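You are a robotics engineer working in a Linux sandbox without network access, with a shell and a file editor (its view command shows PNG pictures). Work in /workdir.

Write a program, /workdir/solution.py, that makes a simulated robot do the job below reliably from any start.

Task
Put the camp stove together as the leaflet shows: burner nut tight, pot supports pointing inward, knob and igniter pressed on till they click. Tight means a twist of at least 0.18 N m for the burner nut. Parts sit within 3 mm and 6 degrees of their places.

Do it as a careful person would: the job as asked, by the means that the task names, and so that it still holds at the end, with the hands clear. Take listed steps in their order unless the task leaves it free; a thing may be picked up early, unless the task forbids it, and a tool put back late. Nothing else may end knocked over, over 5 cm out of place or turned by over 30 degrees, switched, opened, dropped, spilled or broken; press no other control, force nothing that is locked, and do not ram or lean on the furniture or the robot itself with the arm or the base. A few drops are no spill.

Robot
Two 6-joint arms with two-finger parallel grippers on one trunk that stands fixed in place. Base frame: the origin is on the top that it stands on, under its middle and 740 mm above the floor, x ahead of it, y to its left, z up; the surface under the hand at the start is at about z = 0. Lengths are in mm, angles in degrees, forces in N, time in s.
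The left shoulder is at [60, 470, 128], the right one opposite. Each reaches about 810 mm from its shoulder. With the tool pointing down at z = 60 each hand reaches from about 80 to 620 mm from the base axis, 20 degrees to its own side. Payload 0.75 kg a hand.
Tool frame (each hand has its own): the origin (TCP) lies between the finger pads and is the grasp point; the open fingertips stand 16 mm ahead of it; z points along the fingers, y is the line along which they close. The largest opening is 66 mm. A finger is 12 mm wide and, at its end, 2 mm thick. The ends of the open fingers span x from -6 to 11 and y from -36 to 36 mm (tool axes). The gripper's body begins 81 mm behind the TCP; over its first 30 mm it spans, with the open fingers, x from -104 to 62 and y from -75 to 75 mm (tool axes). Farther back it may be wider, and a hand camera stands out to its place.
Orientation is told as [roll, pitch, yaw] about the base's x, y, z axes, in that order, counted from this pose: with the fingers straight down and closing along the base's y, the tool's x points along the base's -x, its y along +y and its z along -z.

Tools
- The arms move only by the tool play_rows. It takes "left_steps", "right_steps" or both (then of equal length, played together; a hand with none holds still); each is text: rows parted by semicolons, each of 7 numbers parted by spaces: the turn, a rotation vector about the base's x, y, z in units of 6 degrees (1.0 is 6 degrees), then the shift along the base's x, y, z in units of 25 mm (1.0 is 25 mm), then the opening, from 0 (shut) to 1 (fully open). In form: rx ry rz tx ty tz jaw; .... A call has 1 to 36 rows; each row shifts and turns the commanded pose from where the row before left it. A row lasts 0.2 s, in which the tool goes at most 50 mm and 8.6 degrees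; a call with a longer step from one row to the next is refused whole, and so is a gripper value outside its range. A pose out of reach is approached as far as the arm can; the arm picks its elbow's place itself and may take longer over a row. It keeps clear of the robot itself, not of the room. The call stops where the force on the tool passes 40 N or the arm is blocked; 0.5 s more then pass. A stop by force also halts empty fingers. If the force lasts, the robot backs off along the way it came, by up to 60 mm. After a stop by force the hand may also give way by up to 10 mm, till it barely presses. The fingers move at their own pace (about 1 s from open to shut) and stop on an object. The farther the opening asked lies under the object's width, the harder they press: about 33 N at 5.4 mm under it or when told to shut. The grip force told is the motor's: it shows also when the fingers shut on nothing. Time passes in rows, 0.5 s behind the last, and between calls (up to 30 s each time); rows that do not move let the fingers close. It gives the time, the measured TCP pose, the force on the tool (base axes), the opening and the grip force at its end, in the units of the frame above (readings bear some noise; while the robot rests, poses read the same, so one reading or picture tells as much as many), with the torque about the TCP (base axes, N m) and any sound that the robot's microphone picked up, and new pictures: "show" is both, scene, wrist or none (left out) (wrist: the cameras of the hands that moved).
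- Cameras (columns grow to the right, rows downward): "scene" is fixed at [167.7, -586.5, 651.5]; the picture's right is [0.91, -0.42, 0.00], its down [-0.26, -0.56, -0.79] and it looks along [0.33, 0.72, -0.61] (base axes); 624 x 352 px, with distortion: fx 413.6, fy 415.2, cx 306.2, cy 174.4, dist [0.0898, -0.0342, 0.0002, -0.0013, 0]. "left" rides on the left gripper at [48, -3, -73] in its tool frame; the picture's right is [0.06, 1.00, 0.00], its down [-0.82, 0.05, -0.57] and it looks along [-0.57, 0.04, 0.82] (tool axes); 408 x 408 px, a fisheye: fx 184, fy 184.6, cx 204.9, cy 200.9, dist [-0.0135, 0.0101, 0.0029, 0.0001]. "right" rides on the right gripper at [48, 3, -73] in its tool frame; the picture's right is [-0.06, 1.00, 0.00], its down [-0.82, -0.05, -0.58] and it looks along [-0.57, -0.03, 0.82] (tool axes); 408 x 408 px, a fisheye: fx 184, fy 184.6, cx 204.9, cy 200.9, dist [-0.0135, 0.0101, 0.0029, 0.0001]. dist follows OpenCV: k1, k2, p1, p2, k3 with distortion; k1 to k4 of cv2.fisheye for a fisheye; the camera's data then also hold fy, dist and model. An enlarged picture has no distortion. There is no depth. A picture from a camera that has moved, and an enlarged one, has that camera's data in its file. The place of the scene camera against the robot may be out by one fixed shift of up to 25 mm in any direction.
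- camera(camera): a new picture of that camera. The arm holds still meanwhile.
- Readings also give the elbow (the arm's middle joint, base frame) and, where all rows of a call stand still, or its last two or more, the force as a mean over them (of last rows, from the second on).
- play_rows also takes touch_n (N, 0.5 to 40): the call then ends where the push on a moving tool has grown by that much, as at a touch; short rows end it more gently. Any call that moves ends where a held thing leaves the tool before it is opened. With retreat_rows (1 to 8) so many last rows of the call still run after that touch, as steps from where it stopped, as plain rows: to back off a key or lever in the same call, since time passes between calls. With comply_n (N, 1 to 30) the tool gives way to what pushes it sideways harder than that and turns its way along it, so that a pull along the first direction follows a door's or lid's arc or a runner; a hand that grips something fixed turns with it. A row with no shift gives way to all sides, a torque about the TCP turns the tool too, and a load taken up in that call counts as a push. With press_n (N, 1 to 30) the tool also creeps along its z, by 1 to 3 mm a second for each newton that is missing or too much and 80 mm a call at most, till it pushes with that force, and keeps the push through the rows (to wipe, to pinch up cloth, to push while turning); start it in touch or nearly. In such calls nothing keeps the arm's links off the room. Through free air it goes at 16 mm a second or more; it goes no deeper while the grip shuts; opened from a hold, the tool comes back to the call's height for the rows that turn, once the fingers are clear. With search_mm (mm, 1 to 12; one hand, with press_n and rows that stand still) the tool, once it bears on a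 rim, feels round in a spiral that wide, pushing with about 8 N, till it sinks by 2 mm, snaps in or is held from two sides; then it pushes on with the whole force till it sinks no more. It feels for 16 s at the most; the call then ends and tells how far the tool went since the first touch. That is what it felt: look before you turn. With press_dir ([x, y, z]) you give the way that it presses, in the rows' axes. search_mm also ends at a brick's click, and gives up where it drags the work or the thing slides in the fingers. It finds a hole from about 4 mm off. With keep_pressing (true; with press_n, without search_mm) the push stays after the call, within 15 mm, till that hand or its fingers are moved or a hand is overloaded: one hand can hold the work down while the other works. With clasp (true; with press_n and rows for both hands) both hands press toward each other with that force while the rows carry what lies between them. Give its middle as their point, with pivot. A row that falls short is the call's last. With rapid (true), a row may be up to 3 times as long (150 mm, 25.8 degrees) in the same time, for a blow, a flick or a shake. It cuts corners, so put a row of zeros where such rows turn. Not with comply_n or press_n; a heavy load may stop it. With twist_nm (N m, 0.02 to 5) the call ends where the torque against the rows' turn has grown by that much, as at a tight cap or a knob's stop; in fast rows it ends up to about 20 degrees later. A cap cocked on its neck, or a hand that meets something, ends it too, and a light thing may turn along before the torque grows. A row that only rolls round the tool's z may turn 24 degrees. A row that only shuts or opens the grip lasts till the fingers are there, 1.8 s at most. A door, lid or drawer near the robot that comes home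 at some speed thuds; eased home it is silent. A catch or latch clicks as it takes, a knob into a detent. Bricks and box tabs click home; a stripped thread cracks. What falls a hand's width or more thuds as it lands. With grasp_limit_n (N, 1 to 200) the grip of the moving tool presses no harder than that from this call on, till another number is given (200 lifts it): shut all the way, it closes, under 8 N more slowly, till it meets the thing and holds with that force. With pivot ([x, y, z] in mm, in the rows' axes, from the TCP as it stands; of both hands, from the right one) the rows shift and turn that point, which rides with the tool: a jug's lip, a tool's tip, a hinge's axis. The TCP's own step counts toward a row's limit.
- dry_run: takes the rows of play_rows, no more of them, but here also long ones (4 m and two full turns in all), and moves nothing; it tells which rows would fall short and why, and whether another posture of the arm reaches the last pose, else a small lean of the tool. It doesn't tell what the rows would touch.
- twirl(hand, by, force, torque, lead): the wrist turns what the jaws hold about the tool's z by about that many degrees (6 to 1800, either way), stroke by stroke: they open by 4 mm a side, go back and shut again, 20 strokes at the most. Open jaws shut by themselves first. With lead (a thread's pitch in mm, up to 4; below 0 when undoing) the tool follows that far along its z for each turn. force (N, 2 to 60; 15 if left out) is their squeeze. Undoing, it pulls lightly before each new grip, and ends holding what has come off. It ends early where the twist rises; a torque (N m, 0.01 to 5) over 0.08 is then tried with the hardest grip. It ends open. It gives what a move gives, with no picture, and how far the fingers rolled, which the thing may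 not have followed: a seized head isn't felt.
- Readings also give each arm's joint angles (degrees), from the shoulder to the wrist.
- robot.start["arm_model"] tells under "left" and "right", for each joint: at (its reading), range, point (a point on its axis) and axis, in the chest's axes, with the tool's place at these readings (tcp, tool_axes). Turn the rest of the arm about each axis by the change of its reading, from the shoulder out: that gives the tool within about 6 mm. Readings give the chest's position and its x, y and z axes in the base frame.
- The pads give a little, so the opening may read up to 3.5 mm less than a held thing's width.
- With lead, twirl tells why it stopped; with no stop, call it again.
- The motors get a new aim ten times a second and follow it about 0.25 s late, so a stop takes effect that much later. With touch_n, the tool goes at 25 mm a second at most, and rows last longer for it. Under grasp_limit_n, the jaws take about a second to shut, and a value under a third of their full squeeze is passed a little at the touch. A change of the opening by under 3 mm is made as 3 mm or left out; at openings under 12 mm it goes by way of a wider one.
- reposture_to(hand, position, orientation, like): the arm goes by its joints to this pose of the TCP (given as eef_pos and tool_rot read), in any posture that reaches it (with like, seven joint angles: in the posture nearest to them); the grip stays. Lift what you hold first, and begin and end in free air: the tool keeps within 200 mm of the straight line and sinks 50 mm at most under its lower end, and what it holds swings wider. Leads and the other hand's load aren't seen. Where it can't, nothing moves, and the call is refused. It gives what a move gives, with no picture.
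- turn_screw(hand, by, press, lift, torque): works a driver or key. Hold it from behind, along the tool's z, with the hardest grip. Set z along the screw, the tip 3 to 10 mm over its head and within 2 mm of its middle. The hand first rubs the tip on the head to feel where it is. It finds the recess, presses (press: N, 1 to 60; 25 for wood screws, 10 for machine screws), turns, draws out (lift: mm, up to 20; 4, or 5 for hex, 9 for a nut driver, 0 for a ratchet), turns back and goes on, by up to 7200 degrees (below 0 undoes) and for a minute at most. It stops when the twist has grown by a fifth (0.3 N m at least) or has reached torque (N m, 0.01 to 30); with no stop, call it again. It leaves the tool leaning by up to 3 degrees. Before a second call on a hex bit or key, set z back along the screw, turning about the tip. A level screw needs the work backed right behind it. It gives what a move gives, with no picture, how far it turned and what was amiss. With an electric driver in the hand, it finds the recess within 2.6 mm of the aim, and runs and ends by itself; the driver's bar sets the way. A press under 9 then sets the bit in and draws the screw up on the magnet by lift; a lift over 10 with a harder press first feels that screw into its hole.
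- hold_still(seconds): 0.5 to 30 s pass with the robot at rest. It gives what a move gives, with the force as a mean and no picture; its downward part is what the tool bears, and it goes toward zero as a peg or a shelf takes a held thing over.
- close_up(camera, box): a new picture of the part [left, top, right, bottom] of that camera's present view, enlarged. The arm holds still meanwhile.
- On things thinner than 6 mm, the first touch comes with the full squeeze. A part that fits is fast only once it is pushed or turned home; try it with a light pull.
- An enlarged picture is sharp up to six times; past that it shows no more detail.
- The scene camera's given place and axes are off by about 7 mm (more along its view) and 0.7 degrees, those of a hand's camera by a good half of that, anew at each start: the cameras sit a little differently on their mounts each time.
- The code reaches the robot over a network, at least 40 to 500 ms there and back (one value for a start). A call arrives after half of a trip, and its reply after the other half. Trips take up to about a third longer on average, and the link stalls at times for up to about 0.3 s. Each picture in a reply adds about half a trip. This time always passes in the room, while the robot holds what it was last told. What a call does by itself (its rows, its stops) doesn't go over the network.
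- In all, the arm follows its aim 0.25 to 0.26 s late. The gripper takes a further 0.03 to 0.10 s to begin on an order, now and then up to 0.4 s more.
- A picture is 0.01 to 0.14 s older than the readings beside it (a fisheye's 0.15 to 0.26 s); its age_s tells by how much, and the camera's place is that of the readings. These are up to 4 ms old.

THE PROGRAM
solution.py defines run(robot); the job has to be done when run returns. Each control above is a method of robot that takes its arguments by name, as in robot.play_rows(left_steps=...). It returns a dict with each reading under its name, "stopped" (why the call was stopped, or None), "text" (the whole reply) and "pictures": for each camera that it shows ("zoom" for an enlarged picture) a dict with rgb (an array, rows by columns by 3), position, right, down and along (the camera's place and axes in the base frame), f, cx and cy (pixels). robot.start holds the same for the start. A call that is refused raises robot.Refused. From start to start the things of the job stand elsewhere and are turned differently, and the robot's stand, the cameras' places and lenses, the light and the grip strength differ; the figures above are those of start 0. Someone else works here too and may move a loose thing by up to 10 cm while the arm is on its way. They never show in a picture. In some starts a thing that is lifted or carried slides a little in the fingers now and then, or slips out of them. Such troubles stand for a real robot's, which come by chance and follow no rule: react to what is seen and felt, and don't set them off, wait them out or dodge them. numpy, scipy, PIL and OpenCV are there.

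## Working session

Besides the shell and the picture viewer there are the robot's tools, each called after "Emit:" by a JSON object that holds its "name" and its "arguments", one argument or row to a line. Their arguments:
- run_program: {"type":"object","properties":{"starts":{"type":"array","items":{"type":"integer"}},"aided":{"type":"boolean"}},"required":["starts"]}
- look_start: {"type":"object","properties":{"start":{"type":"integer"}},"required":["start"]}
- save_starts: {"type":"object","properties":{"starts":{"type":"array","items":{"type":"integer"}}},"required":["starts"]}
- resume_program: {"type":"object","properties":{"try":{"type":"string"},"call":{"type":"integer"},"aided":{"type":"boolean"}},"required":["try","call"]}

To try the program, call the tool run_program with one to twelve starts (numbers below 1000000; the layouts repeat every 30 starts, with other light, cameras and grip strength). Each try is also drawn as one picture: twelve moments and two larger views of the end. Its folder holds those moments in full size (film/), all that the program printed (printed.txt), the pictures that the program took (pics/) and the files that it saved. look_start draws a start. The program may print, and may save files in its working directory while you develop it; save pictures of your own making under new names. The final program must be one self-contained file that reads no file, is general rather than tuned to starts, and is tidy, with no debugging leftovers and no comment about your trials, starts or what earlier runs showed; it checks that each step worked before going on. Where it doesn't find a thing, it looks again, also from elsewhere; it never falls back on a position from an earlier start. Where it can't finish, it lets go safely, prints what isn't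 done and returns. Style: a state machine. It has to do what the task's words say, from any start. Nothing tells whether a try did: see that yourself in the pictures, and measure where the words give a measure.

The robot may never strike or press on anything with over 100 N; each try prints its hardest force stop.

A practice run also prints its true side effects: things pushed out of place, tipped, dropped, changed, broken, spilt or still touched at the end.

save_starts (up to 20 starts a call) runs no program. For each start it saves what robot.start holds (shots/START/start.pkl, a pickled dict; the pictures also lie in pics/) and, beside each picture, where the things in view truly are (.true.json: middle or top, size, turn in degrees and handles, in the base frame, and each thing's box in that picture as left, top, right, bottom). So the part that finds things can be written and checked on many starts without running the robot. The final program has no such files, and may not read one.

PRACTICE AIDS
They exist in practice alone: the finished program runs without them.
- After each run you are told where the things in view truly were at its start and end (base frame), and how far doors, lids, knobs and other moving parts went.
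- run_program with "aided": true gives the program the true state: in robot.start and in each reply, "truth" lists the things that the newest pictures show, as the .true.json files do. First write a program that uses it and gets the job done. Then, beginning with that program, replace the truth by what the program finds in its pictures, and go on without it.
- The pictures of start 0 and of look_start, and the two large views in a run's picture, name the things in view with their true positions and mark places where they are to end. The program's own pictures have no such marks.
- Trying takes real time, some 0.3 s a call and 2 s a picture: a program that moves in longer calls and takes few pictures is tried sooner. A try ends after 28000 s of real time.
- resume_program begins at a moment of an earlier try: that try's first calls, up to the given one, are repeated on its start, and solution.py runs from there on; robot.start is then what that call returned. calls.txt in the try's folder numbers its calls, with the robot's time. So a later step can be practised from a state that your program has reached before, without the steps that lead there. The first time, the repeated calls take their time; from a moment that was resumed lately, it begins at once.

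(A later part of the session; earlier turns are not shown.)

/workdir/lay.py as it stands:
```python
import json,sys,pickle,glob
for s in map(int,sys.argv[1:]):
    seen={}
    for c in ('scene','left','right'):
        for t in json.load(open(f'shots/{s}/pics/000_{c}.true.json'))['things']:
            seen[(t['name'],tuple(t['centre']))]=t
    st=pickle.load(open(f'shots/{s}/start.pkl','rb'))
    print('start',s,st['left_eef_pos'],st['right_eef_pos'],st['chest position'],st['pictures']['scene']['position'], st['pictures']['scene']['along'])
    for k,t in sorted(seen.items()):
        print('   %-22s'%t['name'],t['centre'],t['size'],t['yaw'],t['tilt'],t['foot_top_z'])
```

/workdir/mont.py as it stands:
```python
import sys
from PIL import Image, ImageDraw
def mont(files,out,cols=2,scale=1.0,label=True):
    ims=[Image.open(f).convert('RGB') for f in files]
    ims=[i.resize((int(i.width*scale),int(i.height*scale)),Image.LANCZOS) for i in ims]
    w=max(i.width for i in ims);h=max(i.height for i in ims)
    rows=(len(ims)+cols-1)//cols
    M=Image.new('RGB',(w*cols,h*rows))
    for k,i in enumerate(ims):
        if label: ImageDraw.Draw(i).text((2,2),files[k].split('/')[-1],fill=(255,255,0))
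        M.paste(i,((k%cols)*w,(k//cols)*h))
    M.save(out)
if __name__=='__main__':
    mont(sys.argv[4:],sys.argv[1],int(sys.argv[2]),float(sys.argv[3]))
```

```bash
cd /workdir && cat dev/hooks.py dev/snapshot.py build.py ed.py psim.py; ls runs
```

```text
# ---- dev hooks
import pickle as _pickle, os as _os, time as _time, traceback as _tb, builtins as _b
np.set_printoptions(precision=1, suppress=True, linewidth=220)
DBG = {'n': 0, 'draw': _os.environ.get('DRAW'), 'robot': None, 'out': None, 'job': None, 'from': int(_os.environ.get('FROM', 0))}
class Recorder:
    def __init__(s, robot):
        s._r = robot; s.start = robot.start; s.Refused = robot.Refused; s.log = []; s.truth = {}; s.t = 0; s.snaps = {}; s.base = 0
        if SNAP:
            import base64, zlib
            first, s.snap, s.base = _pickle.loads(zlib.decompress(base64.b64decode(SNAP)))
            s.start = {**first, **robot.start, 'pictures': first['pictures'], 'arm_model': first['arm_model'], 'chest position': first['chest position']}
        s._see(robot.start)
    def _see(s, r):
        for t in r.get('truth') or []:
            if t['name'] != 'pot support':
                o = s.truth.get(t['name'])
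                if o and t['name'] not in ('leaflet',) and (length(np.subtract(o['centre'], t['centre'])) > 3 or abs(wrap(o['yaw'] - t['yaw'])) > 3 or abs(o['tilt'] - t['tilt']) > 3):
                    say('      truth', t['name'], t['centre'], t['yaw'], t['tilt'])
                s.truth[t['name']] = t
        s.t = r.get('time_s', s.t)
    def __getattr__(s, name):
        def f(**k):
            try: r = getattr(s._r, name)(**k)
            except s.Refused as e:
                s.log.append((name, k, ('refused', str(e)))); raise
            q = dict(r)
            q['pictures'] = {c: dict(p, rgb=cv2.imencode('.png', p['rgb'])[1]) for c, p in (r.get('pictures') or {}).items()} if not _os.environ.get('REPLAY') else {}
            s.log.append((name, k, q)); s._see(r)
            extra = [l for l in r['text'].split('\n') if not l.startswith(('left_', 'right_', 'chest', 'time_s', 'stops so far')) and 'joints allow' not in l] if name not in ('camera', 'close_up') else []
            if extra or r['stopped']: say('   <%s>' % name, r['stopped'], ' | '.join(extra)[:400])
            return r
        return f
def say(*a):
    r = DBG['robot']; _b.print('[%d %.0fs]' % (r.base + len(r.log), r.t) if r else '', *[round(float(x), 2) if isinstance(x, (float, np.floating)) else x for x in a], file=DBG['out'], flush=True)
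def print(*a):
    r = DBG['robot']; _b.print('[%d]' % (r.base + len(r.log)), *a)
    if DBG['out']: say('!!!', *a)
def rd(a): r = a.link.readings; return 'F', np.array(r[a.side + '_force']), 'tw %.3f' % a.twist, 'w', r[a.side + '_width']
_NAMES = {}
_match = View.match
def _dmatch(self, expected, edges_from, reach, doubt, turns=((0, 0, 0),), blockers=None):
    m = _match(self, expected, edges_from, reach, doubt, turns, blockers)
    DBG['last'] = (self, expected, edges_from, reach, doubt, turns, blockers, m)
    name = getattr(getattr(edges_from, '__self__', None), 'name', 'fingers')
    say('    see', name, '%.2f %d' % (m.share, m.found), 'at', origin(m.pose), 'off', to_vector(inverse(expected) @ m.pose))
    n = DBG['robot'].base + len(DBG['robot'].log) if DBG['robot'] else 0
    if DBG['draw'] and n >= DBG['from']:
        im = cv2.resize(self.picture['rgb'], None, fx=2, fy=2, interpolation=cv2.INTER_CUBIC)
        for pose, col in ((expected, (0, 0, 255)), (m.pose, (255, 0, 255))):
            e = edges_from(self.eye_in(pose))
            if blockers is not None: e = e[self.shows(pose, e[:, :3], blockers)]
            for u in self.pixels(pose, e[:, :3]):
                if np.abs(u).max() < 3000: cv2.circle(im, tuple(int(round(x)) for x in (u + .5) * 2 - .5), 1 if col[0] == 0 else 2, col, -1)
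        cv2.putText(im, '%d %s %.2f %d' % (n, name, m.share, m.found), (8, 36), 0, 1.1, (255, 255, 0), 2)
        _os.makedirs(DBG['draw'], exist_ok=True); DBG['n'] += 1
        cv2.imwrite('%s/%04d_%03d.jpg' % (DBG['draw'], n, DBG['n']), im[..., ::-1])
    return m
View.match = _dmatch
_seek = View.seek
def _dseek(self, colour, *a, **k):
    s, p = _seek(self, colour, *a, **k)
    if s > .25: say('    seek', colour.name, s, origin(p)[:2], round(bearing(p[:3, 0])))
    return s, p
View.seek = _dseek
def _show(st): return '%s t%d %s q%s c%.1f' % (st.arm.side, st.grip.tilt, origin(st.tool).round(), st.arm.joints_for(st.tool)[2:].round(), st.cost) if st else '-'
def _state(name):
    f = getattr(Job, name)
    def g(self):
        DBG['job'] = self
        if name != 'plan': say(name.upper())
        else: DBG['robot'].snaps.setdefault(DBG['robot'].base + len(DBG['robot'].log), take_snapshot(self))
        if name == 'plan' and globals().get('STOP') and STOP(self): say('STOPPED by dev'); return State.DONE
        r = f(self)
        if name == 'plan' and self.move: say('PLAN', self.work.name, self.move.piece.shape.name, 'seat' if self.move.seat else 'table', _show(self.move.take), '->', _show(self.move.put))
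        if name == 'survey': say('  missing', [p.shape.name for p in self.scene.missing()], 'leaflet', None if self.scene.leaflet.lost else origin(self.scene.leaflet.pose))
        return r
    setattr(Job, name, g)
for _s in State:
    if _s is not State.DONE: _state(_s.name.lower())
def _after(cls, name, tell):
    f = getattr(cls, name)
    def g(self, *a, **k):
        r = f(self, *a, **k); tell(self, r, *a, **k); return r
    setattr(cls, name, g)
def _rel(a):
    j = DBG['job']; m = j.move
    if m and m.seat and m.piece.carrier is a: return to_vector(inverse(j.scene.stove.pose @ m.seat.pose @ m.put.spin) @ m.piece.pose)
    return origin(inverse(j.scene.stove.pose) @ a.pose @ FINGERTIPS)
_after(Calibration, 'add', lambda s, r, v, m: say('   cal %.1f' % r, s.errors[s.arms.index(v.arm)], s.place))
_after(Arm, 'settle', lambda s, r, pose, point=FINGERTIPS, **k: say('   settle', r, origin(s.pose @ point) - origin(pose @ point)))
_after(Arm, 'set_jaw', lambda s, r, w: say('   jaw', w, *rd(s)) if w == 0 else None)
_after(Arm, 'press', lambda s, r, pose, point, force, **k: say('   press', force, _rel(s), *rd(s)))
_after(Arm, 'feel_in', lambda s, r, *a: say('   felt', _rel(s), *rd(s)))
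_after(Arm, 'roll', lambda s, r, angle, *a, **k: say('   roll %.0f at %.1f' % (angle, s.joints[5]), _rel(s), *rd(s)) if s.jaw == 0 else None)
_after(Arm, 'follow', lambda s, r, path, rest=1, touching=False, **k: say('   touch', _rel(s), *rd(s)) if touching else None)
_run = run
def _resume(rec):
    job = DBG['job'] = Job(rec); put_snapshot(job, rec.snap); job.prepare = job.plan
    if globals().get('experiment'): experiment(job)
    else: job.run()
if SNAP: _run = _resume
def run(robot):
    rec = DBG['robot'] = Recorder(robot); t0 = _time.process_time()
    if not _os.environ.get('REPLAY'): DBG['out'] = open('say.txt', 'w')
    try: _run(rec)
    except Exception:
        if _os.environ.get('REPLAY'): raise
        print(_tb.format_exc())
    finally:
        _b.print('cpu %.0f s, %d calls' % (_time.process_time() - t0, len(rec.log)))
        if not _os.environ.get('REPLAY'): 
            _pickle.dump(dict(start=rec.start, log=rec.log, base=rec.base), open('log.pkl', 'wb')); _pickle.dump(rec.snaps, open('snaps.pkl', 'wb'))


# ---- snapshots of what the job knows, for resumed runs
def _pieces(j): s = j.scene; return [s.stove, s.block, s.leaflet] + s.parts
def take_snapshot(j):
    things = _pieces(j) + j.arms
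    return dict(arms=[{k: np.array(getattr(a, k)) for k in ('told_mount', 'fingers_mount', 'mount', 'offsets', 'aim', 'jaw', 'wood')} for a in j.arms],
                job={k: getattr(j, k) for k in ('prepared', 'calibrated', 'inspected')}, arm=j.arms.index(j.arm),
                pieces=[dict(carrier=None if p.carrier is None else things.index(p.carrier), place=p.place, lost=p.lost, firm=p.firm, home=p.home,
                             seat=None if p.seat is None else list(p.seats).index(p.seat)) for p in _pieces(j)])
def put_snapshot(j, s):
    things = _pieces(j) + j.arms
    for a, d in zip(j.arms, s['arms']):
        for k, v in d.items(): setattr(a, k, float(v) if k == 'jaw' else v)
    for k, v in s['job'].items(): setattr(j, k, v)
    j.arm = j.arms[s['arm']]
    for p, d in zip(_pieces(j), s['pieces']):
        p.carrier = None if d['carrier'] is None else things[d['carrier']]
        p.place, p.lost, p.firm, p.home = d['place'], d['lost'], d['firm'], d['home']
        p.seat = None if d['seat'] is None else p.seats[d['seat']]
import sys,glob,os,pickle,base64,zlib,numpy as np
# build.py final | [SNAP=run:call] build.py dev [extra files]
parts=[open(f).read() for f in sorted(glob.glob('src/*.py'))]
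if sys.argv[1]=='dev':
    snap='None'
    if os.environ.get('SNAP'):
        run,call=os.environ['SNAP'].split(':'); d=pickle.load(open('runs/%s/log.pkl'%run,'rb')); start=dict(d['start']); start.pop('truth',None)
        start['pictures']={c:dict(p,rgb=np.zeros((9,9,3),np.uint8)) for c,p in start['pictures'].items()}
        s=pickle.load(open('runs/%s/snaps.pkl'%run,'rb'))[int(call)]
        snap=repr(base64.b64encode(zlib.compress(pickle.dumps((start,s,int(call))))).decode())
    parts+=['\n\nSNAP = %s\n'%snap,open('dev/snapshot.py').read()]+[open(f).read() for f in sys.argv[2:]]+[open('dev/hooks.py').read()]
open('solution.py','w').write(''.join(parts).rstrip()+'\n')
compile(open('solution.py').read(),'solution.py','exec')
def sub(path, old, new, count=1):
    s=open(path).read(); assert old in s, (path, old); open(path,'w').write(s.replace(old,new,count))
def between(path, a, b, new):
    s=open(path).read(); i=s.index(a); j=s.index(b,i) if b else len(s); open(path,'w').write(s[:i]+new+s[j:])
G,SH,V,A,SC,P,J=['/workdir/src/'+n+'.py' for n in '10_geometry 20_shapes 30_vision 40_arm 50_scene 60_planner 70_job'.split()]
# offline planner simulation on the known layouts (truth), optionally jittered
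import sys,time,pickle,glob,numpy as np
from replay import load
from maps import things
np.set_printoptions(precision=1,suppress=True,linewidth=170)
open('t/cur.py','w').write(''.join(open(f).read() for f in sorted(glob.glob('src/*.py')))); S=load('t/cur.py')
N={'brass air collar':S.COLLAR,'wind guard':S.GUARD,'copper burner head':S.HEAD,'flame disc':S.DISC,'burner nut':S.NUT,'red gas knob':S.KNOB,'push igniter':S.IGNITER}
class R:
    def __init__(s,start): s.start=start
class FA(S.Arm):
    q=None
    @property
    def joints(s): return s.q if s.q is not None else S.backward(s.shoulder,s._read_pose())
def world(n):
    link=S.Link(R(pickle.load(open(f'shots/{n}/start.pkl','rb')))); arms=[FA(link,s) for s in ('left','right')]; sc=S.Scene()
    for t in things(n):
        P=S.standing(*t['centre'][:2],t['yaw']); nm=t['name']
        if nm=='camp stove base': sc.stove.ride(None,P@S.shift(0,23,0))
        elif nm=='leaflet': sc.leaflet.ride(None,P@S.shift(0,-96,0)@S.about_z(90))
        elif nm=='slotted wooden block': sc.block.ride(None,P@S.shift(0,-32.5,0))
        elif nm in N:
            p=next(p for p in sc.parts if p.shape is N[nm]); p.ride(None,P@S.about_z(-90*p.shape.lying)@p.shape.rest)
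    return arms,sc
def randomise(sc,rng):
    while True:
        sc.stove.ride(None,S.standing(rng.uniform(180,480),rng.uniform(-140,140),rng.uniform(0,360)))
        sc.block.ride(None,S.standing(rng.uniform(190,460),rng.uniform(-350,-130),rng.uniform(-117,-57)))
        sc.leaflet.ride(None,S.standing(rng.uniform(475,680),rng.uniform(-150,150),rng.uniform(-8,8)))
        pts=S.carry(sc.stove.pose,S.STOVE.landmarks*(1,1,.3)); b=S.carry(sc.block.pose,[(x,y,3) for x in (-75,0,75) for y in (-57,30,122)])
        if min(s.distance(pts).min() for s in sc.block.solids+sc.leaflet.solids+S.ROBOT)>30 and min(s.distance(b).min() for s in sc.leaflet.solids+S.ROBOT+sc.stove.solids)>30: break
    ps=[p for p in sc.parts if p.shape is not S.SUPPORT]
    for p in ps: p.lost=True
    for p in ps:
        while True:
            x=rng.uniform(55,600); y=rng.uniform(-300,0) if p.shape.lying else rng.uniform(-230,0) if rng.random()<.15 else rng.uniform(0,430)
            if min(np.hypot(x-60,y-470),np.hypot(x-60,y+470))<690 and min(s.distance(np.array([x,y,3.])) for s in sc.solids())>p.shape.radius+25: break
        p.ride(None,S.standing(x,y,rng.uniform(0,360))@p.shape.rest)
def show(st): return '%s t%d q4 %d q6 %d c%.1f'%(st.arm.side[0],st.grip.tilt,*st.arm.joints_for(st.tool)[[3,5]],st.cost)
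def simulate(arms,sc,verbose=True):
    pl=S.Planner(sc,arms); log=[]; t0=time.time(); extra=0; worst=0
    for it in range(24):
        part=next((p for p in sc.parts if not p.firm),None)
        if part is None: break
        try:
            m=pl.next_move(part)
            if m.put is None: log.append('   finish %s %s'%(part.shape.name,show(m.take))); part.firm=True; continue
            drag=m.piece is sc.stove or m.piece.seat
        except S.Trouble as e: log.append('TROUBLE %s'%e); extra=99; break
        goal=m.put.tool@m.take.grip.held
        if drag:
            d=S.origin(m.put.tool)-S.origin(m.take.tool); sc.stove.ride(None,S.shift(*d)@sc.stove.pose); extra+=1; what='DRAG %s to %s by %s'%(d[:2],S.origin(sc.stove.pose)[:2],m.piece.shape.name)
        elif m.seat: m.piece.ride(sc.stove,sc.stove.pose@m.seat.pose); m.piece.seat=m.seat; m.piece.firm=not m.seat.perch; what=m.piece.shape.name
        else: m.piece.ride(None,goal@S.inverse(m.put.spin)); extra+=1; what='RELAY %s to %s'%(m.piece.shape.name,S.origin(goal)[:2])
        worst=max(worst,m.cost); log.append('   %-40s %s -> %s = %.1f'%(what,show(m.take),show(m.put),m.cost))
    else: log.append('LOOP'); extra=98
    if verbose or extra>50: print('\n'.join(l for l in log if verbose>1 or l.strip()[0].isupper() or 'ign' in l or float(l.split('= ')[-1] if '= ' in l else 0)>3))
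    return extra,round(worst,1),round(time.time()-t0)
if __name__=='__main__':
    if sys.argv[1]=='r':
        for seed in range(int(sys.argv[2]),int(sys.argv[3])):
            arms,sc=world(0); randomise(sc,np.random.default_rng(seed)); p=S.origin(sc.stove.pose)[:2].copy(); print('seed',seed,p,simulate(arms,sc,int(sys.argv[4]) if len(sys.argv)>4 else 0),flush=True)
    else:
        for n in sys.argv[2:]:
            arms,sc=world(int(n)); print('layout',n,S.origin(sc.stove.pose)[:2]); print('  ',simulate(arms,sc,int(sys.argv[1])),flush=True)
001_start0
003_start0
004_start11
004_start6
004_start9
005_start10
005_start11
006_start11
006_start6
007_start11
008_start11
008_start9
009_start11
009_start9
010_start10
011_start30
011_start31
011_start32
011_start33
011_start34
011_start35
011_start36
011_start37
011_start38
011_start42
011_start43
011_start44
012_start0
013_start0
013_start2
013_start6
014_start2
```

```bash
cd /workdir && cat dev/x1.py off.py replay.py; grep -v truth runs/013_start6/say.txt | cut -c1-170 | sed -n 230,420p
```

```text
def experiment(job):
    scene = job.scene
    assert job.plan() is State.GRIP
    job.grip(); job.lift()
    arm, part = job.arm, job.move.piece
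    seats = [job.move.seat] + [s for s in SOCKET_SEATS if s is not job.move.seat]
    trials = [(0, 6, 9, 1, 0, 0, 2.0), (0, 6, 9, -1, 0, 0, 2.0), (0, 6, 9, 1, 1.5, 1.0, 2.0), (0, 6, 9, 1, -1.5, -1.0, 2.0),
              (1, 6, 9, 1, 0, 0, 2.0), (1, 6, 9, -1, 0, 0, 2.0), (1, 6, 9, 1, 1.5, 1.0, 2.0), (1, 6, 9, 1, -1.5, -1.0, 2.0),
              (2, 6, 9, 1, 0, 0, 2.0), (2, 6, 9, -1, 0, 0, 2.0), (2, 8, 13, 1, 1.5, 1.0, 2.0), (2, 8, 13, 1, -1.5, -1.0, 2.0)]
    for index, alpha, beta, sy, ex, ey, force in trials:
        seat = seats[index]
        say('TRIAL', index, alpha, beta, sy, ex, ey, force)
        scene.see_in_hand(arm, part, 3)
        job.hover(arm, scene.stove.pose @ seat.pose @ shift(z=19) @ inverse(part.place))
        scene.locate(arm, scene.stove, 8, swivel=6)
        true = scene.stove.pose @ seat.pose @ shift(z=15)
        mouth = true @ shift(ex, ey, 0)
        corner = shift(7, 2.5 * sy, 0)
        point = part.place @ corner
        def tool(x, y, z, share=1.0):
            return mouth @ shift(7.35 + x, sy * (2.8 + y), z) @ from_vector([-sy * beta * share, 0, 0, 0, 0, 0]) @ about_y(alpha * share) @ inverse(point)
        def tell(what):
            v = to_vector(inverse(true @ shift(7.35, sy * 2.8, 0)) @ arm.pose @ point)
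            say('  ', what, v, *rd(arm))
        job.travel(arm, tool(-3.5, -2.3, 9))
        tell('over')
        arm.settle(tool(-3.5, -2.3, 7), point, across=0.8, height=3, tries=2)
        tell('settled')
        arm.glide(tool(-3.5, -2.3, -3), step=2.5, rest=2, touching=True)
        tell('touched')
        push = true[:3, :3] @ (0.7 * force, sy * force, 0)
        strain = arm.strain(arm.joints, point, push)
        start = arm.aim
        end = start + arm.joints_for(tool(0.5, 0.5, -3.5)) - arm.joints_for(tool(-3.5, -2.3, -3)) + strain
        arm.command([start + (end - start) * min(1, k / 6) for k in range(1, 9)])
        tell('slid')
        shares = np.linspace(0, 1, 10)[1:]
        arm.follow([arm.joints_for(tool(-0.35 * s, -0.3 * s, -4.5 - 3 * s, 1 - s)) + strain * (1 - s ** 2) for s in shares], rest=2, touching=True)
        tell('upright')
        if origin(inverse(true) @ part.pose)[2] < -3:
            arm.follow(arm.line(tool(-0.35, -0.3, -7.5, 0), tool(-0.35, -0.3, -16, 0), 4), rest=2, touching=True)
            tell('down')
        here = origin(inverse(true) @ part.pose)
        up = [true @ shift(here[0] * (here[2] > -3), here[1] * (here[2] > -3), z) @ inverse(part.place) for z in np.linspace(here[2], 12, 12)]
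        arm.follow([arm.joints_for(p) for p in up], rest=2, touching=True)
        tell('out')
    job.hover(arm, arm.pose)
    scene.locate(arm, scene.stove, 8, swivel=6)
# offline job from a snapshot: from off import *; job=load_job('013_start6',514)
import pickle,glob,numpy as np,time
exec(''.join(open(f).read() for f in sorted(glob.glob('/workdir/src/*.py'))).replace('from dataclasses import','from dataclasses import',1)); exec(open('/workdir/dev/snapshot.py').read())
np.set_printoptions(precision=1,suppress=True,linewidth=220)
class _R:
    class Refused(Exception): pass
def load_job(run,call):
    d=pickle.load(open('/workdir/runs/%s/log.pkl'%run,'rb')); r=_R(); r.start=d['start']; job=Job(r)
    for n,k,q in d['log'][:call-d.get('base',0)]:
        if not isinstance(q,tuple): job.link.readings.update(q)
    put_snapshot(job,pickle.load(open('/workdir/runs/%s/snaps.pkl'%run,'rb'))[call]); return job
def show(st): return '%s t%d %s q%s c%.1f %s' % (st.arm.side, st.grip.tilt, origin(st.tool).round(), st.arm.joints_for(st.tool).round(), st.cost, st.in_way.shape.name if st.in_way else '') if st else '-'
import sys,os,pickle,cv2,importlib.util,shutil
# replay.py RUNDIR [own] : replays the recorded replies through solution.py (own: the run's own copy); overlays go to t/dbg
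class End(BaseException): pass
class Fake:
    class Refused(Exception): pass
    def __init__(s,run):
        d=pickle.load(open(run+'/log.pkl','rb')); s.start=d['start']; s.log=d['log']; s.i=0
    def __getattr__(s,name):
        def f(**k):
            if s.i>=len(s.log) or s.log[s.i][0]!=name: raise End('%d: wanted %s'%(s.i,name))
            r=s.log[s.i][2]; s.i+=1
            if isinstance(r,tuple): raise s.Refused(r[1])
            r=dict(r); r['pictures']={c:dict(p,rgb=cv2.imdecode(p['rgb'],1)) for c,p in r['pictures'].items()}; return r
        return f
def load(path='solution.py'):
    spec=importlib.util.spec_from_file_location('sol',path); m=importlib.util.module_from_spec(spec); sys.modules['sol']=m; spec.loader.exec_module(m); return m
if __name__=='__main__':
    os.environ['REPLAY']='1'; os.environ['DRAW']='t/dbg'; shutil.rmtree('t/dbg',ignore_errors=True)
    m=load(sys.argv[1]+'/solution.py' if len(sys.argv)>2 else 'solution.py')
    try: m.run(Fake(sys.argv[1]))
    except End as e: print('END',e)
[269 405s]     see stove base 0.94 163 at [341.  -18.6  -0.1] off [ 0.1 -0.1  0.7  1.8 -1.1 -0.1]
[270 405s]     see burner nut 0.83 78 at [340.7 -18.6  80.7] off [ 0.2 -0.3 -0.  -0.  -0.4 -1. ]
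[274 410s]    settle True [-0.6  0.3  1.1]
[275 411s]    jaw 0 F [-1.8 -1.7  3.4] tw 0.021 w 24.7
[275 411s] TIGHTEN
[276 413s]    press 5 [-1.5  2.4 85.4] F [ 3.2  4.8 10.1] tw -0.030 w 24.7
[277 421s]    roll 150 at 149.0 [-3.8 -0.5 83.3] F [ 6.2  8.4 11.7] tw 0.094 w 24.3
[277 421s] REWIND
[281 427s]     see stove base 0.94 162 at [341.  -18.2   0.2] off [ 0.1  0.   0.  -0.4 -0.1  0.2]
[282 427s]     see burner nut 0.83 77 at [340.6 -18.5  79.6] off [ 0.2 -0.2 -0.   0.3 -0.4 -1.1]
[284 430s]    settle True [-0.3  0.3 -0.6]
[285 431s]    jaw 0 F [ 1.9  2.7 -1.6] tw -0.000 w 23.9
[285 431s] TIGHTEN
[286 433s]    press 5 [-1.3  2.8 82.8] F [ 6.4  8.7 10.6] tw -0.019 w 23.9
[287 441s]    roll 150 at 149.1 [-2.9 -0.2 81.7] F [7.2 9.4 9.1] tw 0.027 w 23.9
[287 441s] REWIND
[291 447s]     see stove base 0.94 167 at [339.4 -20.4   0.2] off [ 0.1 -0.1  0.6  2.1 -1.7  0.2]
[292 447s]     see burner nut 0.84 78 at [339.2 -20.5  78.9] off [ 0.1 -0.2 -0.   0.1 -0.3 -0.7]
[293 448s]    settle True [ 0.4 -0.2  0.7]
[294 450s]    jaw 0 F [ 6.8 12.3  0.3] tw -0.020 w 24.7
[294 450s] TIGHTEN
[295 452s]    press 5 [-1.5  3.3 83.6] F [-0.5 -2.3  1.7] tw -0.029 w 24.7
[296 460s]    roll 150 at 149.0 [-5.6 -0.  82.4] F [ 7.9 12.6  9.6] tw 0.048 w 23.9
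[296 460s] REWIND
[300 465s]     see stove base 0.94 172 at [338.3 -21.3   0. ] off [ 0.1 -0.2  0.4  0.8 -1.2  0. ]
[301 465s]     see burner nut 0.77 72 at [338.  -21.5  77.5] off [ 0.2 -0.4  0.   0.2 -0.3 -1.4]
[302 467s]    settle True [-0.1  0.3  0.6]
[303 468s]    jaw 0 F [5.  7.4 0.5] tw 0.011 w 24.7
[303 468s] TIGHTEN
[304 470s]    press 5 [-1.2  2.6 82. ] F [3.4 4.7 6. ] tw -0.060 w 24.7
[305 478s]    roll 150 at 148.8 [-3.5  0.1 80.9] F [ 8.5 12.7  9.8] tw 0.037 w 23.9
[305 478s] REWIND
[309 484s]     see stove base 0.94 168 at [336.7 -23.4   0.1] off [ 0.1 -0.1  0.4  2.  -1.8  0.1]
[310 484s]     see burner nut 0.81 77 at [336.5 -23.6  76.8] off [ 0.2 -0.4 -0.   0.1 -0.2 -0.8]
[312 487s]    settle True [-0.1 -0.8 -1.2]
[313 488s]    jaw 0 F [2.3 3.9 1.1] tw -0.050 w 24.7
[313 488s] TIGHTEN
[314 490s]    press 12 [-0.7  1.8 76.6] F [ 2.9  4.4 11.7] tw -0.020 w 24.7
[315 500s]    <play_rows> stopped in row 24 (right hand): the torque grew by the amount asked; the commanded pose is now the measured one stopped in row 24 (right hand): 
[315 500s]    roll 150 at 11.5 [ 2.9 -2.9 75. ] F [4.7 7.6 5. ] tw -0.012 w 23.9
[316 502s]    press 14 [ 3.1 -2.9 74.9] F [ 0.  -1.6 22.7] tw 0.030 w 23.9
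[317 503s]    roll 17 at 15.3 [ 2.9 -3.  74.9] F [ 0.6 -1.  21.4] tw 0.117 w 23.9
[318 504s]    roll 22 at 20.5 [ 2.6 -3.2 74.8] F [ 3.1  2.7 21.7] tw 0.170 w 23.9
[319 506s]    roll 27 at 25.3 [ 2.3 -3.5 74.8] F [ 3.4  4.6 21.7] tw 0.126 w 23.9
[320 507s]    roll 32 at 30.3 [ 2.  -3.6 74.8] F [-2.1 -5.7 18.3] tw 0.149 w 23.9
[321 508s]    roll 37 at 35.5 [ 1.7 -3.7 74.8] F [-4.4 -6.9 17.4] tw 0.159 w 23.9
[322 509s]    roll 42 at 40.8 [ 1.4 -4.  74.9] F [-4.4 -7.4 17.6] tw 0.070 w 23.9
[322 509s] REWIND
[326 514s]     see stove base 0.93 168 at [337.1 -23.8   0.2] off [ 0.1 -0.1  0.1  0.4  0.4  0.2]
[327 514s]     see burner nut 0.85 80 at [336.5 -23.6  75.9] off [ 0.  -0.1 -0.  -0.3 -0.6 -0.9]
[331 520s]    settle False [-0.2 -0.7  1.4]
[332 521s]    jaw 0 F [-0.1 -1.1  2.1] tw -0.000 w 24.7
[332 521s] TIGHTEN
[333 523s]    press 12 [-1.5  2.1 81. ] F [ 0.4 -0.8 14.5] tw -0.059 w 24.7
[335 537s]    roll 150 at 148.8 [-3.1 -0.4 76.9] F [ 7.7  9.5 13.3] tw 0.066 w 23.9
[335 537s] REWIND
[339 543s]     see stove base 0.94 171 at [336.2 -24.1   0. ] off [ 0.1 -0.1  0.2  0.2 -0.9  0. ]
[340 543s]     see burner nut 0.83 62 at [335.8 -24.3  75. ] off [ 0.2 -0.6  0.   0.2 -0.4 -0.9]
[344 548s]    settle True [0.6 0.6 0.1]
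[345 550s]    jaw 0 F [-0.7  0.1  4.3] tw -0.020 w 24.7
[345 550s] TIGHTEN
[346 552s]    press 12 [-1.7  3.6 78.7] F [ 5.6  9.3 17. ] tw 0.012 w 24.7
[347 562s]    <play_rows> stopped in row 32 (right hand): the torque grew by the amount asked; the commanded pose is now the measured one stopped in row 32 (right hand): 
[347 562s]    roll 150 at 63.3 [-0.6 -3.8 75.1] F [3.5 6.7 4.2] tw -0.048 w 23.9
[348 565s]    press 18 [-0.3 -3.5 74.9] F [ 0.4  1.6 23.8] tw -0.066 w 23.9
[349 566s]    roll 68 at 66.9 [-0.5 -3.4 74.9] F [ 2.2  4.  26.6] tw 0.102 w 23.9
[350 567s]    roll 73 at 71.8 [-0.8 -3.4 74.8] F [ 1.8  3.2 26.5] tw 0.143 w 23.9
[351 568s]    roll 78 at 76.5 [-1.2 -3.3 74.9] F [-2.8 -4.7 23.4] tw 0.157 w 23.9
[352 569s]    roll 83 at 82.0 [-1.4 -3.2 74.9] F [-2.2 -4.1 24.8] tw 0.108 w 23.9
[353 570s]    roll 88 at 86.0 [-1.6 -3.1 74.9] F [-1.3 -2.3 23.5] tw 0.298 w 23.9
[357 575s]     see stove base 0.93 223 at [335.7 -23.3  -0.1] off [ 0.1  0.1  0.1 -0.9 -0.4 -0.1]
[357 575s] CHECK
[359 579s]     see stove base 0.94 239 at [335.3 -23.7  -0.1] off [-0.1 -0.2 -0.   0.4 -0.5 -0.1]
[360 579s]     see burner nut 0.65 59 at [335.1 -23.7  76.2] off [ 1.4  1.6 -0.   0.2 -0.3  1.3]
[360 579s] PLAN LIFT pot support seat right t0 [ 276. -284.   80.] q[127.   2.  60. -54.] c0.0 -> right t0 [299. -67.  98.] q[80.  2. 76. 11.] c0.0
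[360 579s] GRIP
[362 584s]     see pot support 0.84 106 at [ 275.6 -292.     6.3] off [ 0.1 -0.4 -0.2  4.3 -1.3  0.3]
[364 586s]     see pot support 0.72 91 at [ 275.6 -292.     5.7] off [-0.1 -0.3  0.1 -0.  -0.  -0.3]
[369 594s]    settle True [ 0.1 -0.1 -0.8]
[370 595s]    jaw 0 F [0.5 0.3 5.8] tw 0.010 w 4.2
[370 595s] LIFT
[373 600s]     see pot support 0.57 58 at [ 275.9 -291.4  120.8] off [ 0.  -0.2 -0.2  0.8 -0.3  0.3]
[373 600s] INSERT
[375 603s]     see stove base 0.90 153 at [335.5 -23.4   0.2] off [ 0.1  0.   0.1 -0.3  0.3  0.2]
[377 606s]     see stove base 0.81 79 at [335.9 -24.2  -0.1] off [-0.  -0.  -0.1  0.8  0.3 -0.1]
[378 606s]     see pot support 0.80 82 at [296.3 -69.7  50.1] off [0.1 0.1 0.4 0.1 0.2 0.2]
[382 611s]    settle False [-1.  -1.7  0. ]
[383 611s]     see stove base 0.82 76 at [335.8 -24.1   0.2] off [-0.  -0.  -0.  -0.1 -0.1  0.2]
[384 611s]     see pot support 0.82 84 at [295.7 -71.2  43.2] off [-0.   0.   0.   0.  -0.   0.1]
[386 614s]    settle True [-0.3  0.4 -0. ]
[387 614s]     see stove base 0.82 78 at [335.8 -24.   -0.3] off [-0.1 -0.  -0.  -0.1  0.1 -0.3]
[388 614s]     see pot support 0.80 81 at [296.3 -68.9  42.8] off [-0.  -0.   0.1 -0.   0.  -0.1]
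[389 617s]    touch [-0.5  0.7  0.1 -1.2 -1.7 15.8] F [ 0.6  2.2 16.6] tw 0.007 w 4.2
[391 635s]    <play_rows> None the right tool went since the first touch: [-0.6, 2.0, -1.2]
[391 635s]    felt [-0.7  2.2 -0.7 -3.6 -3.6 14.3] F [-3.  -7.8 10.4] tw -0.019 w 4.2
[391 635s] !!! insert: the pot support did not go in
[391 635s] RECOVER
[393 638s] PLAN LIFT pot support seat right t0 [295. -60. 178.] q[68.  2. 90. 12.] c0.0 -> right t0 [378. -60.  96.] q[ 63.   2.  83. -86.] c0.1
[393 638s] LIFT
[395 640s]     see pot support 0.66 71 at [290.5 -63.9 118.8] off [ 0.8  1.2 -0.8  2.7  0.7 -3. ]
[395 640s] INSERT
[397 644s]     see stove base 0.90 139 at [335.8 -23.7   0.4] off [ 0.1 -0.1  0.2 -0.4  0.   0.4]
[399 647s]     see stove base 0.82 43 at [336.1 -23.5   0.5] off [ 0.2  0.3  0.1 -0.1  0.3  0.5]
[400 647s]     see pot support 0.69 72 at [382.6 -64.5  48.6] off [ 0.2 -0.  -1.   0.1 -0.2 -0. ]
[402 650s]    settle True [ 0.2 -0.1 -0.1]
[403 650s]     see stove base 0.86 46 at [336.  -23.6   0.4] off [-0.1 -0.1 -0.4  0.  -0.1  0.4]
[404 650s]     see pot support 0.69 73 at [382.7 -63.   43.6] off [-0.  -0.8 -0.2  1.  -0.   0.2]
[406 652s]    settle True [-0.1 -0.5 -0.1]
[407 652s]     see stove base 0.84 46 at [336.4 -23.9   0.3] off [-0.  -0.   0.   0.4  0.4  0.3]
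[408 652s]     see pot support 0.71 75 at [382.2 -63.9  44.1] off [-0.3 -0.5 -0.   1.1 -0.3  0.8]
[412 658s]    settle False [-0.4 -0.7  2.1]
[413 660s]    touch [ 0.4  0.2 -0.1  0.8  0.2  7.8] F [0.6 0.1 1.6] tw -0.041 w 4.2
[414 662s]    touch [ 0.6  0.1 -0.2  0.9  0.8  2.1] F [-1.1 -1.6  2.4] tw -0.019 w 4.2
[415 664s]    press 3 [ 0.6  0.1 -0.6  0.9  0.8  1. ] F [2.4 3.  7.1] tw -0.100 w 4.2
[418 668s] CHECK
[420 670s]     see stove base 0.89 151 at [336.1 -23.2   0.7] off [-0.  -0.1  0.1 -0.7 -0.2  0.7]
[421 670s]     see pot support 0.67 85 at [380.9 -62.4  23.8] off [-0.1 -0.2  0.  -0.5 -0.8 -0.9]
[421 670s] PLAN LIFT pot support seat right t0 [ 340. -282.   80.] q[116.   2.  62. -61.] c0.1 -> right t0 [293.  13.  98.] q[ 55.   2.  87. 106.] c0.2
[421 670s] GRIP
[423 674s]     see pot support 0.67 85 at [ 340.1 -283.9    5.7] off [-0.1 -0.1  0.1 -1.6 -0.  -0.3]
[425 676s]     see pot support 0.68 87 at [ 339.8 -284.6    6.5] off [-0.3 -0.  -0.1  0.7 -0.3  0.5]
[427 680s]    settle True [-0.5 -0.5 -0.8]
[428 681s]    jaw 0 F [-3.4 -1.3  0. ] tw -0.010 w 4.2
[428 681s] LIFT
[431 686s]     see pot support 0.79 80 at [ 341.5 -284.5  118.9] off [ 0.4 -0.5  0.1  0.7  0.4 -0.2]
[431 686s] INSERT
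[433 692s]     see stove base 0.89 165 at [335.4 -23.7  -0.2] off [ 0.1  0.1  0.1  0.4 -0.7 -0.2]
[435 696s]     see stove base 0.82 82 at [335.4 -23.7  -0.5] off [-0.1  0.   0.   0.  -0.  -0.5]
[436 696s]     see pot support 0.84 84 at [287.8  16.   46.2] off [-0.4 -0.6 -0.2  1.3 -0.6  1. ]
[440 700s]    settle False [-1.3  0.1 -2.7]
[441 700s]     see stove base 0.84 80 at [335.2 -23.9  -0.7] off [-0.2  0.1  0.1  0.1 -0.2 -0.7]
[442 700s]     see pot support 0.82 84 at [288.8  15.2  39.5] off [-0.3  0.5  0.1 -0.8 -0.2 -0.3]
[443 703s]    touch [-0.9 -0.2  0.2  0.3 -2.  15. ] F [5.  8.9 5.7] tw 0.023 w 4.2
[445 710s]    <play_rows> stopped in row 3 (right hand): it sank and bears again, or is held from two sides; the commanded pose is now the measured one the right tool wen
[445 710s]    felt [-2.4 -0.6  0.5 -0.1 -2.4 -0.5] F [1.4 4.1 4.1] tw 0.003 w 4.2
[446 712s]    press 3 [-0.6 -0.2 -0.2 -0.5 -0.3 -0.7] F [-3.4 -6.9  6.2] tw -0.033 w 4.2
[449 716s] CHECK
[451 718s]     see stove base 0.88 156 at [335.6 -23.9  -0.2] off [ 0.1  0.  -0.2  0.   0.4 -0.2]
[452 718s]     see pot support 0.81 102 at [289.9  14.8  23.5] off [-0.  -0.4 -0.1 -0.1  0.1 -0.3]
[452 718s] PLAN LIFT pot support seat right t0 [ 331. -201.   80.] q[106.   2.  65. 130.] c0.2 -> right t0 [299. -67.  98.] q[80.  2. 76. 11.] c0.7
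[452 718s] GRIP
[454 722s]     see pot support 0.74 94 at [ 331.2 -196.9    5.6] off [ 0.1 -0.1  0.1  0.1 -0.4 -0.4]
[456 724s]     see pot support 0.71 91 at [ 330.8 -197.7    5.3] off [ 0.3  0.2 -0.1 -0.7  0.5 -0.7]
[460 731s]    settle True [-0.4  0.1  0.6]
[461 732s]    jaw 0 F [1.5 1.3 0.2] tw 0.020 w 4.2
[461 732s] LIFT
[464 737s]     see pot support 0.72 72 at [ 331.5 -194.3  122.1] off [-0.5 -0.8  0.3  1.1 -0.6  1. ]
[464 737s] INSERT
[466 742s]     see stove base 0.89 116 at [335.4 -23.7  -0.1] off [-0.   0.   0.1 -0.2 -0.2 -0.1]
[468 745s]     see stove base 0.81 80 at [335.8 -24.3  -0.2] off [-0.  -0.  -0.1  0.7  0.4 -0.2]
[469 745s]     see pot support 0.82 83 at [296.1 -70.2  49.8] off [ 0.3 -0.1 -0.3 -0.   0.3  0. ]
[471 748s]    settle True [-0.1  0.  -1.1]
[472 748s]     see stove base 0.80 75 at [336.  -24.3   0.2] off [-0.  -0.1 -0.  -0.   0.2  0.2]
[473 748s]     see pot support 0.80 82 at [296.6 -69.9  42.3] off [ 0.1  0.  -0.1  0.1  0.1  0.2]
[474 750s]    touch [-0.1 -0.2 -0.1 -0.2  0.4  8. ] F [0.6 2.1 3. ] tw 0.012 w 4.2
[475 752s]    touch [-0.1 -0.2 -0.  -0.   0.7  1.3] F [1.1 1.1 2.6] tw -0.010 w 4.2
[476 754s]    press 3 [-0.1 -0.1 -0.  -0.3  0.4 -0.3] F [1.1 3.7 9.8] tw -0.010 w 4.2
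[479 758s] CHECK
[481 759s]     see stove base 0.86 120 at [335.8 -24.1  -0.2] off [ 0.   0.1  0.  -0.2 -0.2 -0.2]
[482 759s]     see pot support 0.83 104 at [296.7 -70.   23.9] off [ 0.2 -1.  -0.2  0.2  0.   0.1]
[482 759s] PLAN LIFT pot support seat right t-15 [ 267. -211.   80.] q[125.  17.  51. 121.] c0.2 -> right t-15 [371.  17.  98.] q[  60.   -1.   69. -170.] c1.2
[482 759s] GRIP
[484 766s]     see pot support 0.70 81 at [ 267.  -204.5    5.3] off [-0.3  0.2  0.1 -0.2 -0.9 -0.7]
[486 768s]     see pot support 0.68 76 at [ 267.5 -206.1    3.6] off [-0.6  0.5 -0.1 -1.6 -0.4 -2.4]
[488 772s]    settle True [-0.5 -0.3  0.1]
[489 774s]    jaw 0 F [-2.7 -2.   0.6] tw 0.015 w 4.2
[489 774s] LIFT
[492 778s]     see pot support 0.58 49 at [ 267.3 -197.5  120.5] off [ 0.5 -0.3 -0.2  4.6  0.2  0.9]
[492 778s] INSERT
[495 789s]     see stove base 0.92 43 at [335.4 -23.3   0.2] off [-0.2 -0.2  0.1 -0.8 -0.3  0.2]
[497 792s]     see stove base 0.95 55 at [335.6 -23.7  -0.1] off [-0.  -0.  -0.1  0.4  0.1 -0.1]
[498 792s]     see pot support 0.78 79 at [370.2  18.3  43.8] off [ 0.2 -0.3 -0.  -3.4  0.3  1.6]
[502 797s]    settle False [-0.3 -1.2 -1.3]
[503 797s]     see stove base 0.93 47 at [335.6 -23.6   0.2] off [-0.   0.  -0.  -0.1 -0.   0.2]
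[504 797s]     see pot support 0.78 80 at [375.1  21.5  42. ] off [-0.3 -0.7  0.1  1.  -0.4  0.4]
[505 799s]    settle True [ 0.  -0.4 -1. ]
[506 799s]     see stove base 0.95 47 at [335.8 -23.9   0. ] off [-0.  -0.  -0.1  0.3  0.2  0. ]
[507 799s]     see pot support 0.78 81 at [374.7  21.6  41.9] off [ 0.1 -0.  -0.1  0.   0.1 -0. ]
[508 801s]    touch [ 0.5 -0.4  0.1  0.4  1.1 14.5] F [-4.7 -6.8  4.2] tw 0.031 w 4.2
[510 808s]    <play_rows> stopped in row 3 (right hand): it sank and bears again, or is held from two sides; the commanded pose is now the measured one the right tool wen
[510 808s]    felt [ 0.9 -2.2  0.5  1.7  0.6 -0.4] F [ 0.4 -0.3  1.4] tw -0.029 w 4.2
[511 810s]    press 3 [ 0.2  0.1 -0.2 -0.7 -0.2 -1. ] F [-2.6 -6.2  4.5] tw -0.001 w 4.2
[514 814s] CHECK
[518 833s]     see stove base 0.82 81 at [335.5 -23.6   0.1] off [ 0.1  0.   0.1 -0.3 -0.3  0.1]
[519 833s]     see pot support 0.83 104 at [373.6  20.2  22.7] off [-0.1 -1.5 -0.1 -1.9 -0.5 -1.5]
[519 833s] !!! plan: no hand can bring the igniter home
[519 833s] RECOVER
[521 855s] !!! plan: no hand can bring the igniter home
[521 855s] RECOVER
[523 874s] !!! plan: no hand can bring the igniter home
[523 874s] RECOVER
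```

```bash
cd /workdir && python3 maps.py 2>&1 | head -40; python3 lay.py 0; ls t | head -100
```

```text
0 post [472.  90.] L 560 R 695 tab dir 149 13
1 post [348. -93.] L 633 R 474 tab dir 8 14
2 post [181.  39.] L 447 R 523 tab dir -75 14
3 post [186.  88.] L 402 R 572 tab dir 4 14
4 post [198. 138.] L 359 R 624 tab dir -62 14
5 post [ 430. -100.] L 680 R 523 tab dir -180 14
6 post [343. -22.] L 567 R 530 tab dir -179 14
7 post [329. -96.] L 626 R 461 tab dir 176 13
8 post [ 380. -131.] L 681 R 466 tab dir 93 14
9 post [314. -11.] L 544 R 525 tab dir -174 14
10 post [301. -56.] L 579 R 479 tab dir 177 14
11 post [330.   0.] L 542 R 542 tab dir -180 14
12 post [432. -77.] L 661 R 541 tab dir 89 14
13 post [458. -15.] L 627 R 605 tab dir 108 14
14 post [232. 102.] L 406 R 597 tab dir -163 14
start 0 [296.7, 191.9, 258.7] [268.1, -106.6, 274.2] [0.1, -0.0, 128.1] [ 167.7 -586.5  651.5] [ 0.3293  0.7168 -0.6146]
   brass air collar       [229.0, 30.0, 9.0] [24.0, 23.0, 18.0] 9.0 0 [0.0, 18.0]
   burner nut             [534.0, 325.0, 6.0] [26.0, 25.0, 12.0] 3.0 0 [0.0, 12.0]
   camp stove base        [452.0, 102.0, 43.0] [160.0, 206.0, 85.0] -121.0 0 [0.0, 85.0]
   copper burner head     [503.0, -64.0, 12.0] [38.0, 36.0, 23.0] -4.0 0 [0.0, 23.0]
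   flame disc             [203.0, 301.0, 5.0] [46.0, 44.0, 9.0] -80.0 0 [0.0, 9.0]
   pot support            [359.0, -166.0, 43.0] [40.0, 5.0, 74.0] 93.0 0 [6.0, 80.0]
   pot support            [363.0, -234.0, 43.0] [40.0, 5.0, 74.0] -87.0 0 [6.0, 80.0]
   pot support            [424.0, -162.0, 43.0] [40.0, 5.0, 74.0] 93.0 0 [6.0, 80.0]
   pot support            [428.0, -230.0, 43.0] [40.0, 5.0, 74.0] -87.0 0 [6.0, 80.0]
   push igniter           [302.0, -147.0, 10.0] [20.0, 20.0, 33.0] 57.0 90 [-3.0, 23.0]
   red gas knob           [480.0, 349.0, 10.0] [30.0, 30.0, 19.0] 175.0 0 [0.0, 19.0]
   slotted wooden block   [426.0, -196.0, 10.0] [150.0, 180.0, 20.0] -87.0 0 [0.0, 20.0]
   wind guard             [295.0, 286.0, 7.0] [58.0, 58.0, 13.0] -124.0 0 [0.0, 13.0]
a.png
b.png
basefit.pkl
cmd.py
cmd2.py
cmd3.py
cur.py
dbg
m.png
m1.py
m2.png
m2.py
m3.py
m4.py
m5.py
moves.py
p1.txt
p2.txt
rep.txt
```

```bash
cd /workdir && grep -v truth runs/013_start0/say.txt | cut -c1-170 | sed -n 1,60p; ls runs/013_start0/pics | head -40
```

```text
[0 0s] PREPARE
[3 7s]     see fingers 0.99 75 at [277.2 432.3 210.1] off [ 0.1 -0.1 -0.1 -2.2  0.4  7.2]
[4 7s]     see fingers 0.97 73 at [ 277.6 -433.9  221.8] off [-0.2 -0.   0.3 -2.6 -2.7 -3. ]
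[4 7s] SURVEY
[6 12s]     seek GREEN 0.9 [472.2  82.4] -120
[7 12s]     see stove base 0.92 241 at [473.   86.8   7.4] off [ 2.6 -1.5  3.4 -4.2 -1.4  7.4]
[7 12s]   missing ['wooden block', 'air collar', 'wind guard', 'burner head', 'flame disc', 'burner nut', 'igniter', 'gas knob'] leaflet None
[7 12s] CALIBRATE
[9 18s]     seek GREEN 0.83 [486.6  76.1] -120
[10 18s]     see stove base 0.90 236 at [486.3  81.2  12.6] off [ 3.4 -1.2  3.1 -4.3 -2.8 12.6]
[11 18s]     see stove base 0.90 236 at [486.4  81.3  12.6] off [ 3.4 -1.3 -0.  -0.1 -0.  12.6]
[11 18s]    cal 0.2 [ 0.  -0.1  0.4  0.4  3.2 -0.1 -0.   0.  -0.   0.  -0.  -0. ] [ 468.4  101.3 -116.9]
[13 24s]     see stove base 0.95 244 at [462.7  96.3   0.7] off [-0.1 -0.2  0.1  7.  -2.8  0.7]
[13 24s]    cal 0.5 [-0.   0.1  0.2  0.6  3.2  3.5 -0.   0.   0.   0.  -0.  -0. ] [ 461.4   92.9 -120.4]
[15 28s]     see stove base 0.86 226 at [461.6  93.1  -0.2] off [-0.  -0.1 -0.  -0.3  0.1 -0.2]
[15 28s]    cal 0.4 [-0.   0.1  0.2  0.7  3.3  3.6  0.   0.   0.  -0.  -0.  -0. ] [ 461.7   92.7 -120.6]
[17 34s]     see stove base 0.92 217 at [461.6  92.1  -0.1] off [-0.3  0.1  0.1  0.6  0.3 -0.1]
[17 34s]    cal 0.9 [ 0.   0.1  0.2  0.7  3.1  3.7  0.1  0.1  0.  -0.4  0.1  0. ] [ 462.2   92.1 -120.6]
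[19 44s]     see stove base 0.93 210 at [461.8  92.6   0.1] off [-0.1  0.1 -0.1 -0.3 -0.6  0.1]
[19 44s]    cal 0.6 [ 0.   0.1  0.2  0.7  3.1  3.7  0.   0.1  0.  -0.3  0.2  0. ] [ 462.    92.2 -120.7]
[22 56s]     seek GREEN 0.56 [474.3  68.4] -120
[23 56s]     see stove base 0.31 82 at [487.   95.7  -6.8] off [ -0.7   0.8  -5.3 -15.8  19.7  -6.8]
[23 56s] !!! calibrate: the stove is not where it was
[23 56s] RECOVER
[25 61s] SURVEY
[28 67s]     seek GREEN 0.9 [459.3  94.4] -120
[29 67s]     see stove base 0.90 238 at [462.4  91.8  -0.2] off [ 0.1 -0.1 -0.7  0.6  4.  -0.2]
[29 67s]   missing ['wooden block', 'air collar', 'wind guard', 'burner head', 'flame disc', 'burner nut', 'igniter', 'gas knob'] leaflet None
[29 67s] CALIBRATE
[31 72s]     seek GREEN 0.9 [459.7  93.9] -120
[32 72s]     see stove base 0.90 238 at [462.5  92.2   0.2] off [ 0.1  0.1 -0.6  0.1  3.3  0.2]
[33 72s]     see stove base 0.91 239 at [462.5  92.1   0. ] off [0.1 0.  0.  0.1 0.1 0. ]
[33 72s]    cal 0.2 [-0.  -0.1  0.4  0.5  3.2 -0.  -0.   0.  -0.   0.  -0.  -0. ] [ 467.8  101.2 -116.9]
[35 78s]     see stove base 0.94 242 at [463.   96.8   0.2] off [-0.1 -0.  -0.   6.1 -2.3  0.2]
[35 78s]    cal 0.5 [-0.  -0.1  0.5  0.5  3.2  3.6 -0.   0.   0.   0.   0.  -0. ] [ 460.4   92.9 -120.5]
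[37 82s]     see stove base 0.86 226 at [460.5  93.5  -0.4] off [-0.  -0.1 -0.  -0.6 -0.2 -0.4]
[37 82s]    cal 0.4 [-0.   0.   0.3  0.6  3.3  3.8  0.   0.1  0.1 -0.   0.   0. ] [ 460.9   92.6 -120.7]
[39 88s]     see stove base 0.91 216 at [460.9  92.1  -0. ] off [-0.3  0.   0.1  0.5  0.3 -0. ]
[39 88s]    cal 0.7 [ 0.   0.   0.3  0.7  3.1  3.8  0.1  0.1  0.  -0.3  0.1  0. ] [ 461.5   92.2 -120.7]
[41 98s]     see stove base 0.93 212 at [461.5  92.7  -0. ] off [-0.2  0.1 -0.1 -0.5 -0.3 -0. ]
[41 98s]    cal 0.6 [ 0.  -0.   0.4  0.6  3.1  3.8  0.1  0.1  0.  -0.4  0.2  0. ] [ 461.5   92.2 -120.7]
[44 110s]     seek GREEN 0.55 [472.9  67.7] -120
[45 110s]     see stove base 0.33 84 at [465.6  64.   13.1] off [-0.3 -2.  -4.8 22.2 17.9 13.1]
[45 110s] !!! calibrate: the stove is not where it was
[45 110s] RECOVER
[47 115s] SURVEY
[50 122s]     seek GREEN 0.89 [457.3  94.3] -120
[51 122s]     see stove base 0.90 238 at [461.5  92.   -0.7] off [ 0.1 -0.  -0.7 -0.2  4.8 -0.7]
[51 122s]   missing ['wooden block', 'air collar', 'wind guard', 'burner head', 'flame disc', 'burner nut', 'igniter', 'gas knob'] leaflet None
[51 122s] CALIBRATE
[53 126s]     seek GREEN 0.9 [458.3  95.1] -120
[54 126s]     see stove base 0.91 239 at [461.7  92.1  -0.2] off [ 0.1  0.  -0.7  0.9  4.4 -0.2]
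[55 126s]     see stove base 0.90 238 at [461.8  92.   -0.5] off [ 0.1 -0.  -0.   0.1  0.1 -0.5]
[55 126s]    cal 0.2 [ 0.  -0.1  0.4  0.6  3.3 -0.  -0.   0.  -0.   0.  -0.  -0. ] [ 467.9  101.5 -116.9]
[57 132s]     see stove base 0.94 243 at [462.9  97.2   0.5] off [-0.1  0.  -0.   6.1 -2.5  0.5]
[57 132s]    cal 0.6 [ 0.  -0.   0.3  0.6  3.2  3.7 -0.   0.   0.   0.   0.  -0. ] [ 460.6   92.8 -120.6]
[59 137s]     see stove base 0.86 227 at [460.7  93.   -0.4] off [-0.  -0.1 -0.  -0.2 -0.  -0.4]
[59 137s]    cal 0.3 [-0.   0.1  0.2  0.6  3.3  3.7 -0.   0.1  0.1 -0.   0.  -0. ] [ 461.1   92.4 -120.7]
[61 143s]     see stove base 0.92 219 at [461.1  92.2  -0.2] off [-0.3  0.1  0.1  0.1  0.1 -0.2]
[61 143s]    cal 0.8 [-0.   0.   0.2  0.7  3.1  3.7  0.1  0.2  0.  -0.2  0.1  0. ] [ 461.6   92.2 -120.7]
000_left.json
000_left.png
000_right.json
000_right.png
000_scene.json
000_scene.png
004_zoom.json
004_zoom.png
005_zoom.json
005_zoom.png
008_left.json
008_left.png
009_zoom.json
009_zoom.png
012_left.json
012_left.png
013_zoom.json
013_zoom.png
014_zoom.json
014_zoom.png
017_zoom.json
017_zoom.png
019_zoom.json
019_zoom.png
022_zoom.json
022_zoom.png
025_zoom.json
025_zoom.png
029_right.json
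029_right.png
030_zoom.json
030_zoom.png
037_left.json
037_left.png
038_zoom.json
038_zoom.png
041_left.json
041_left.png
042_zoom.json
042_zoom.png
```

```bash
cd /workdir && python3 mont.py t/m.png 4 1 runs/013_start0/pics/012_left.png runs/013_start0/pics/013_zoom.png runs/013_start0/pics/029_right.png runs/013_start0/pics/030_zoom.png
```

```text
(no output)
```

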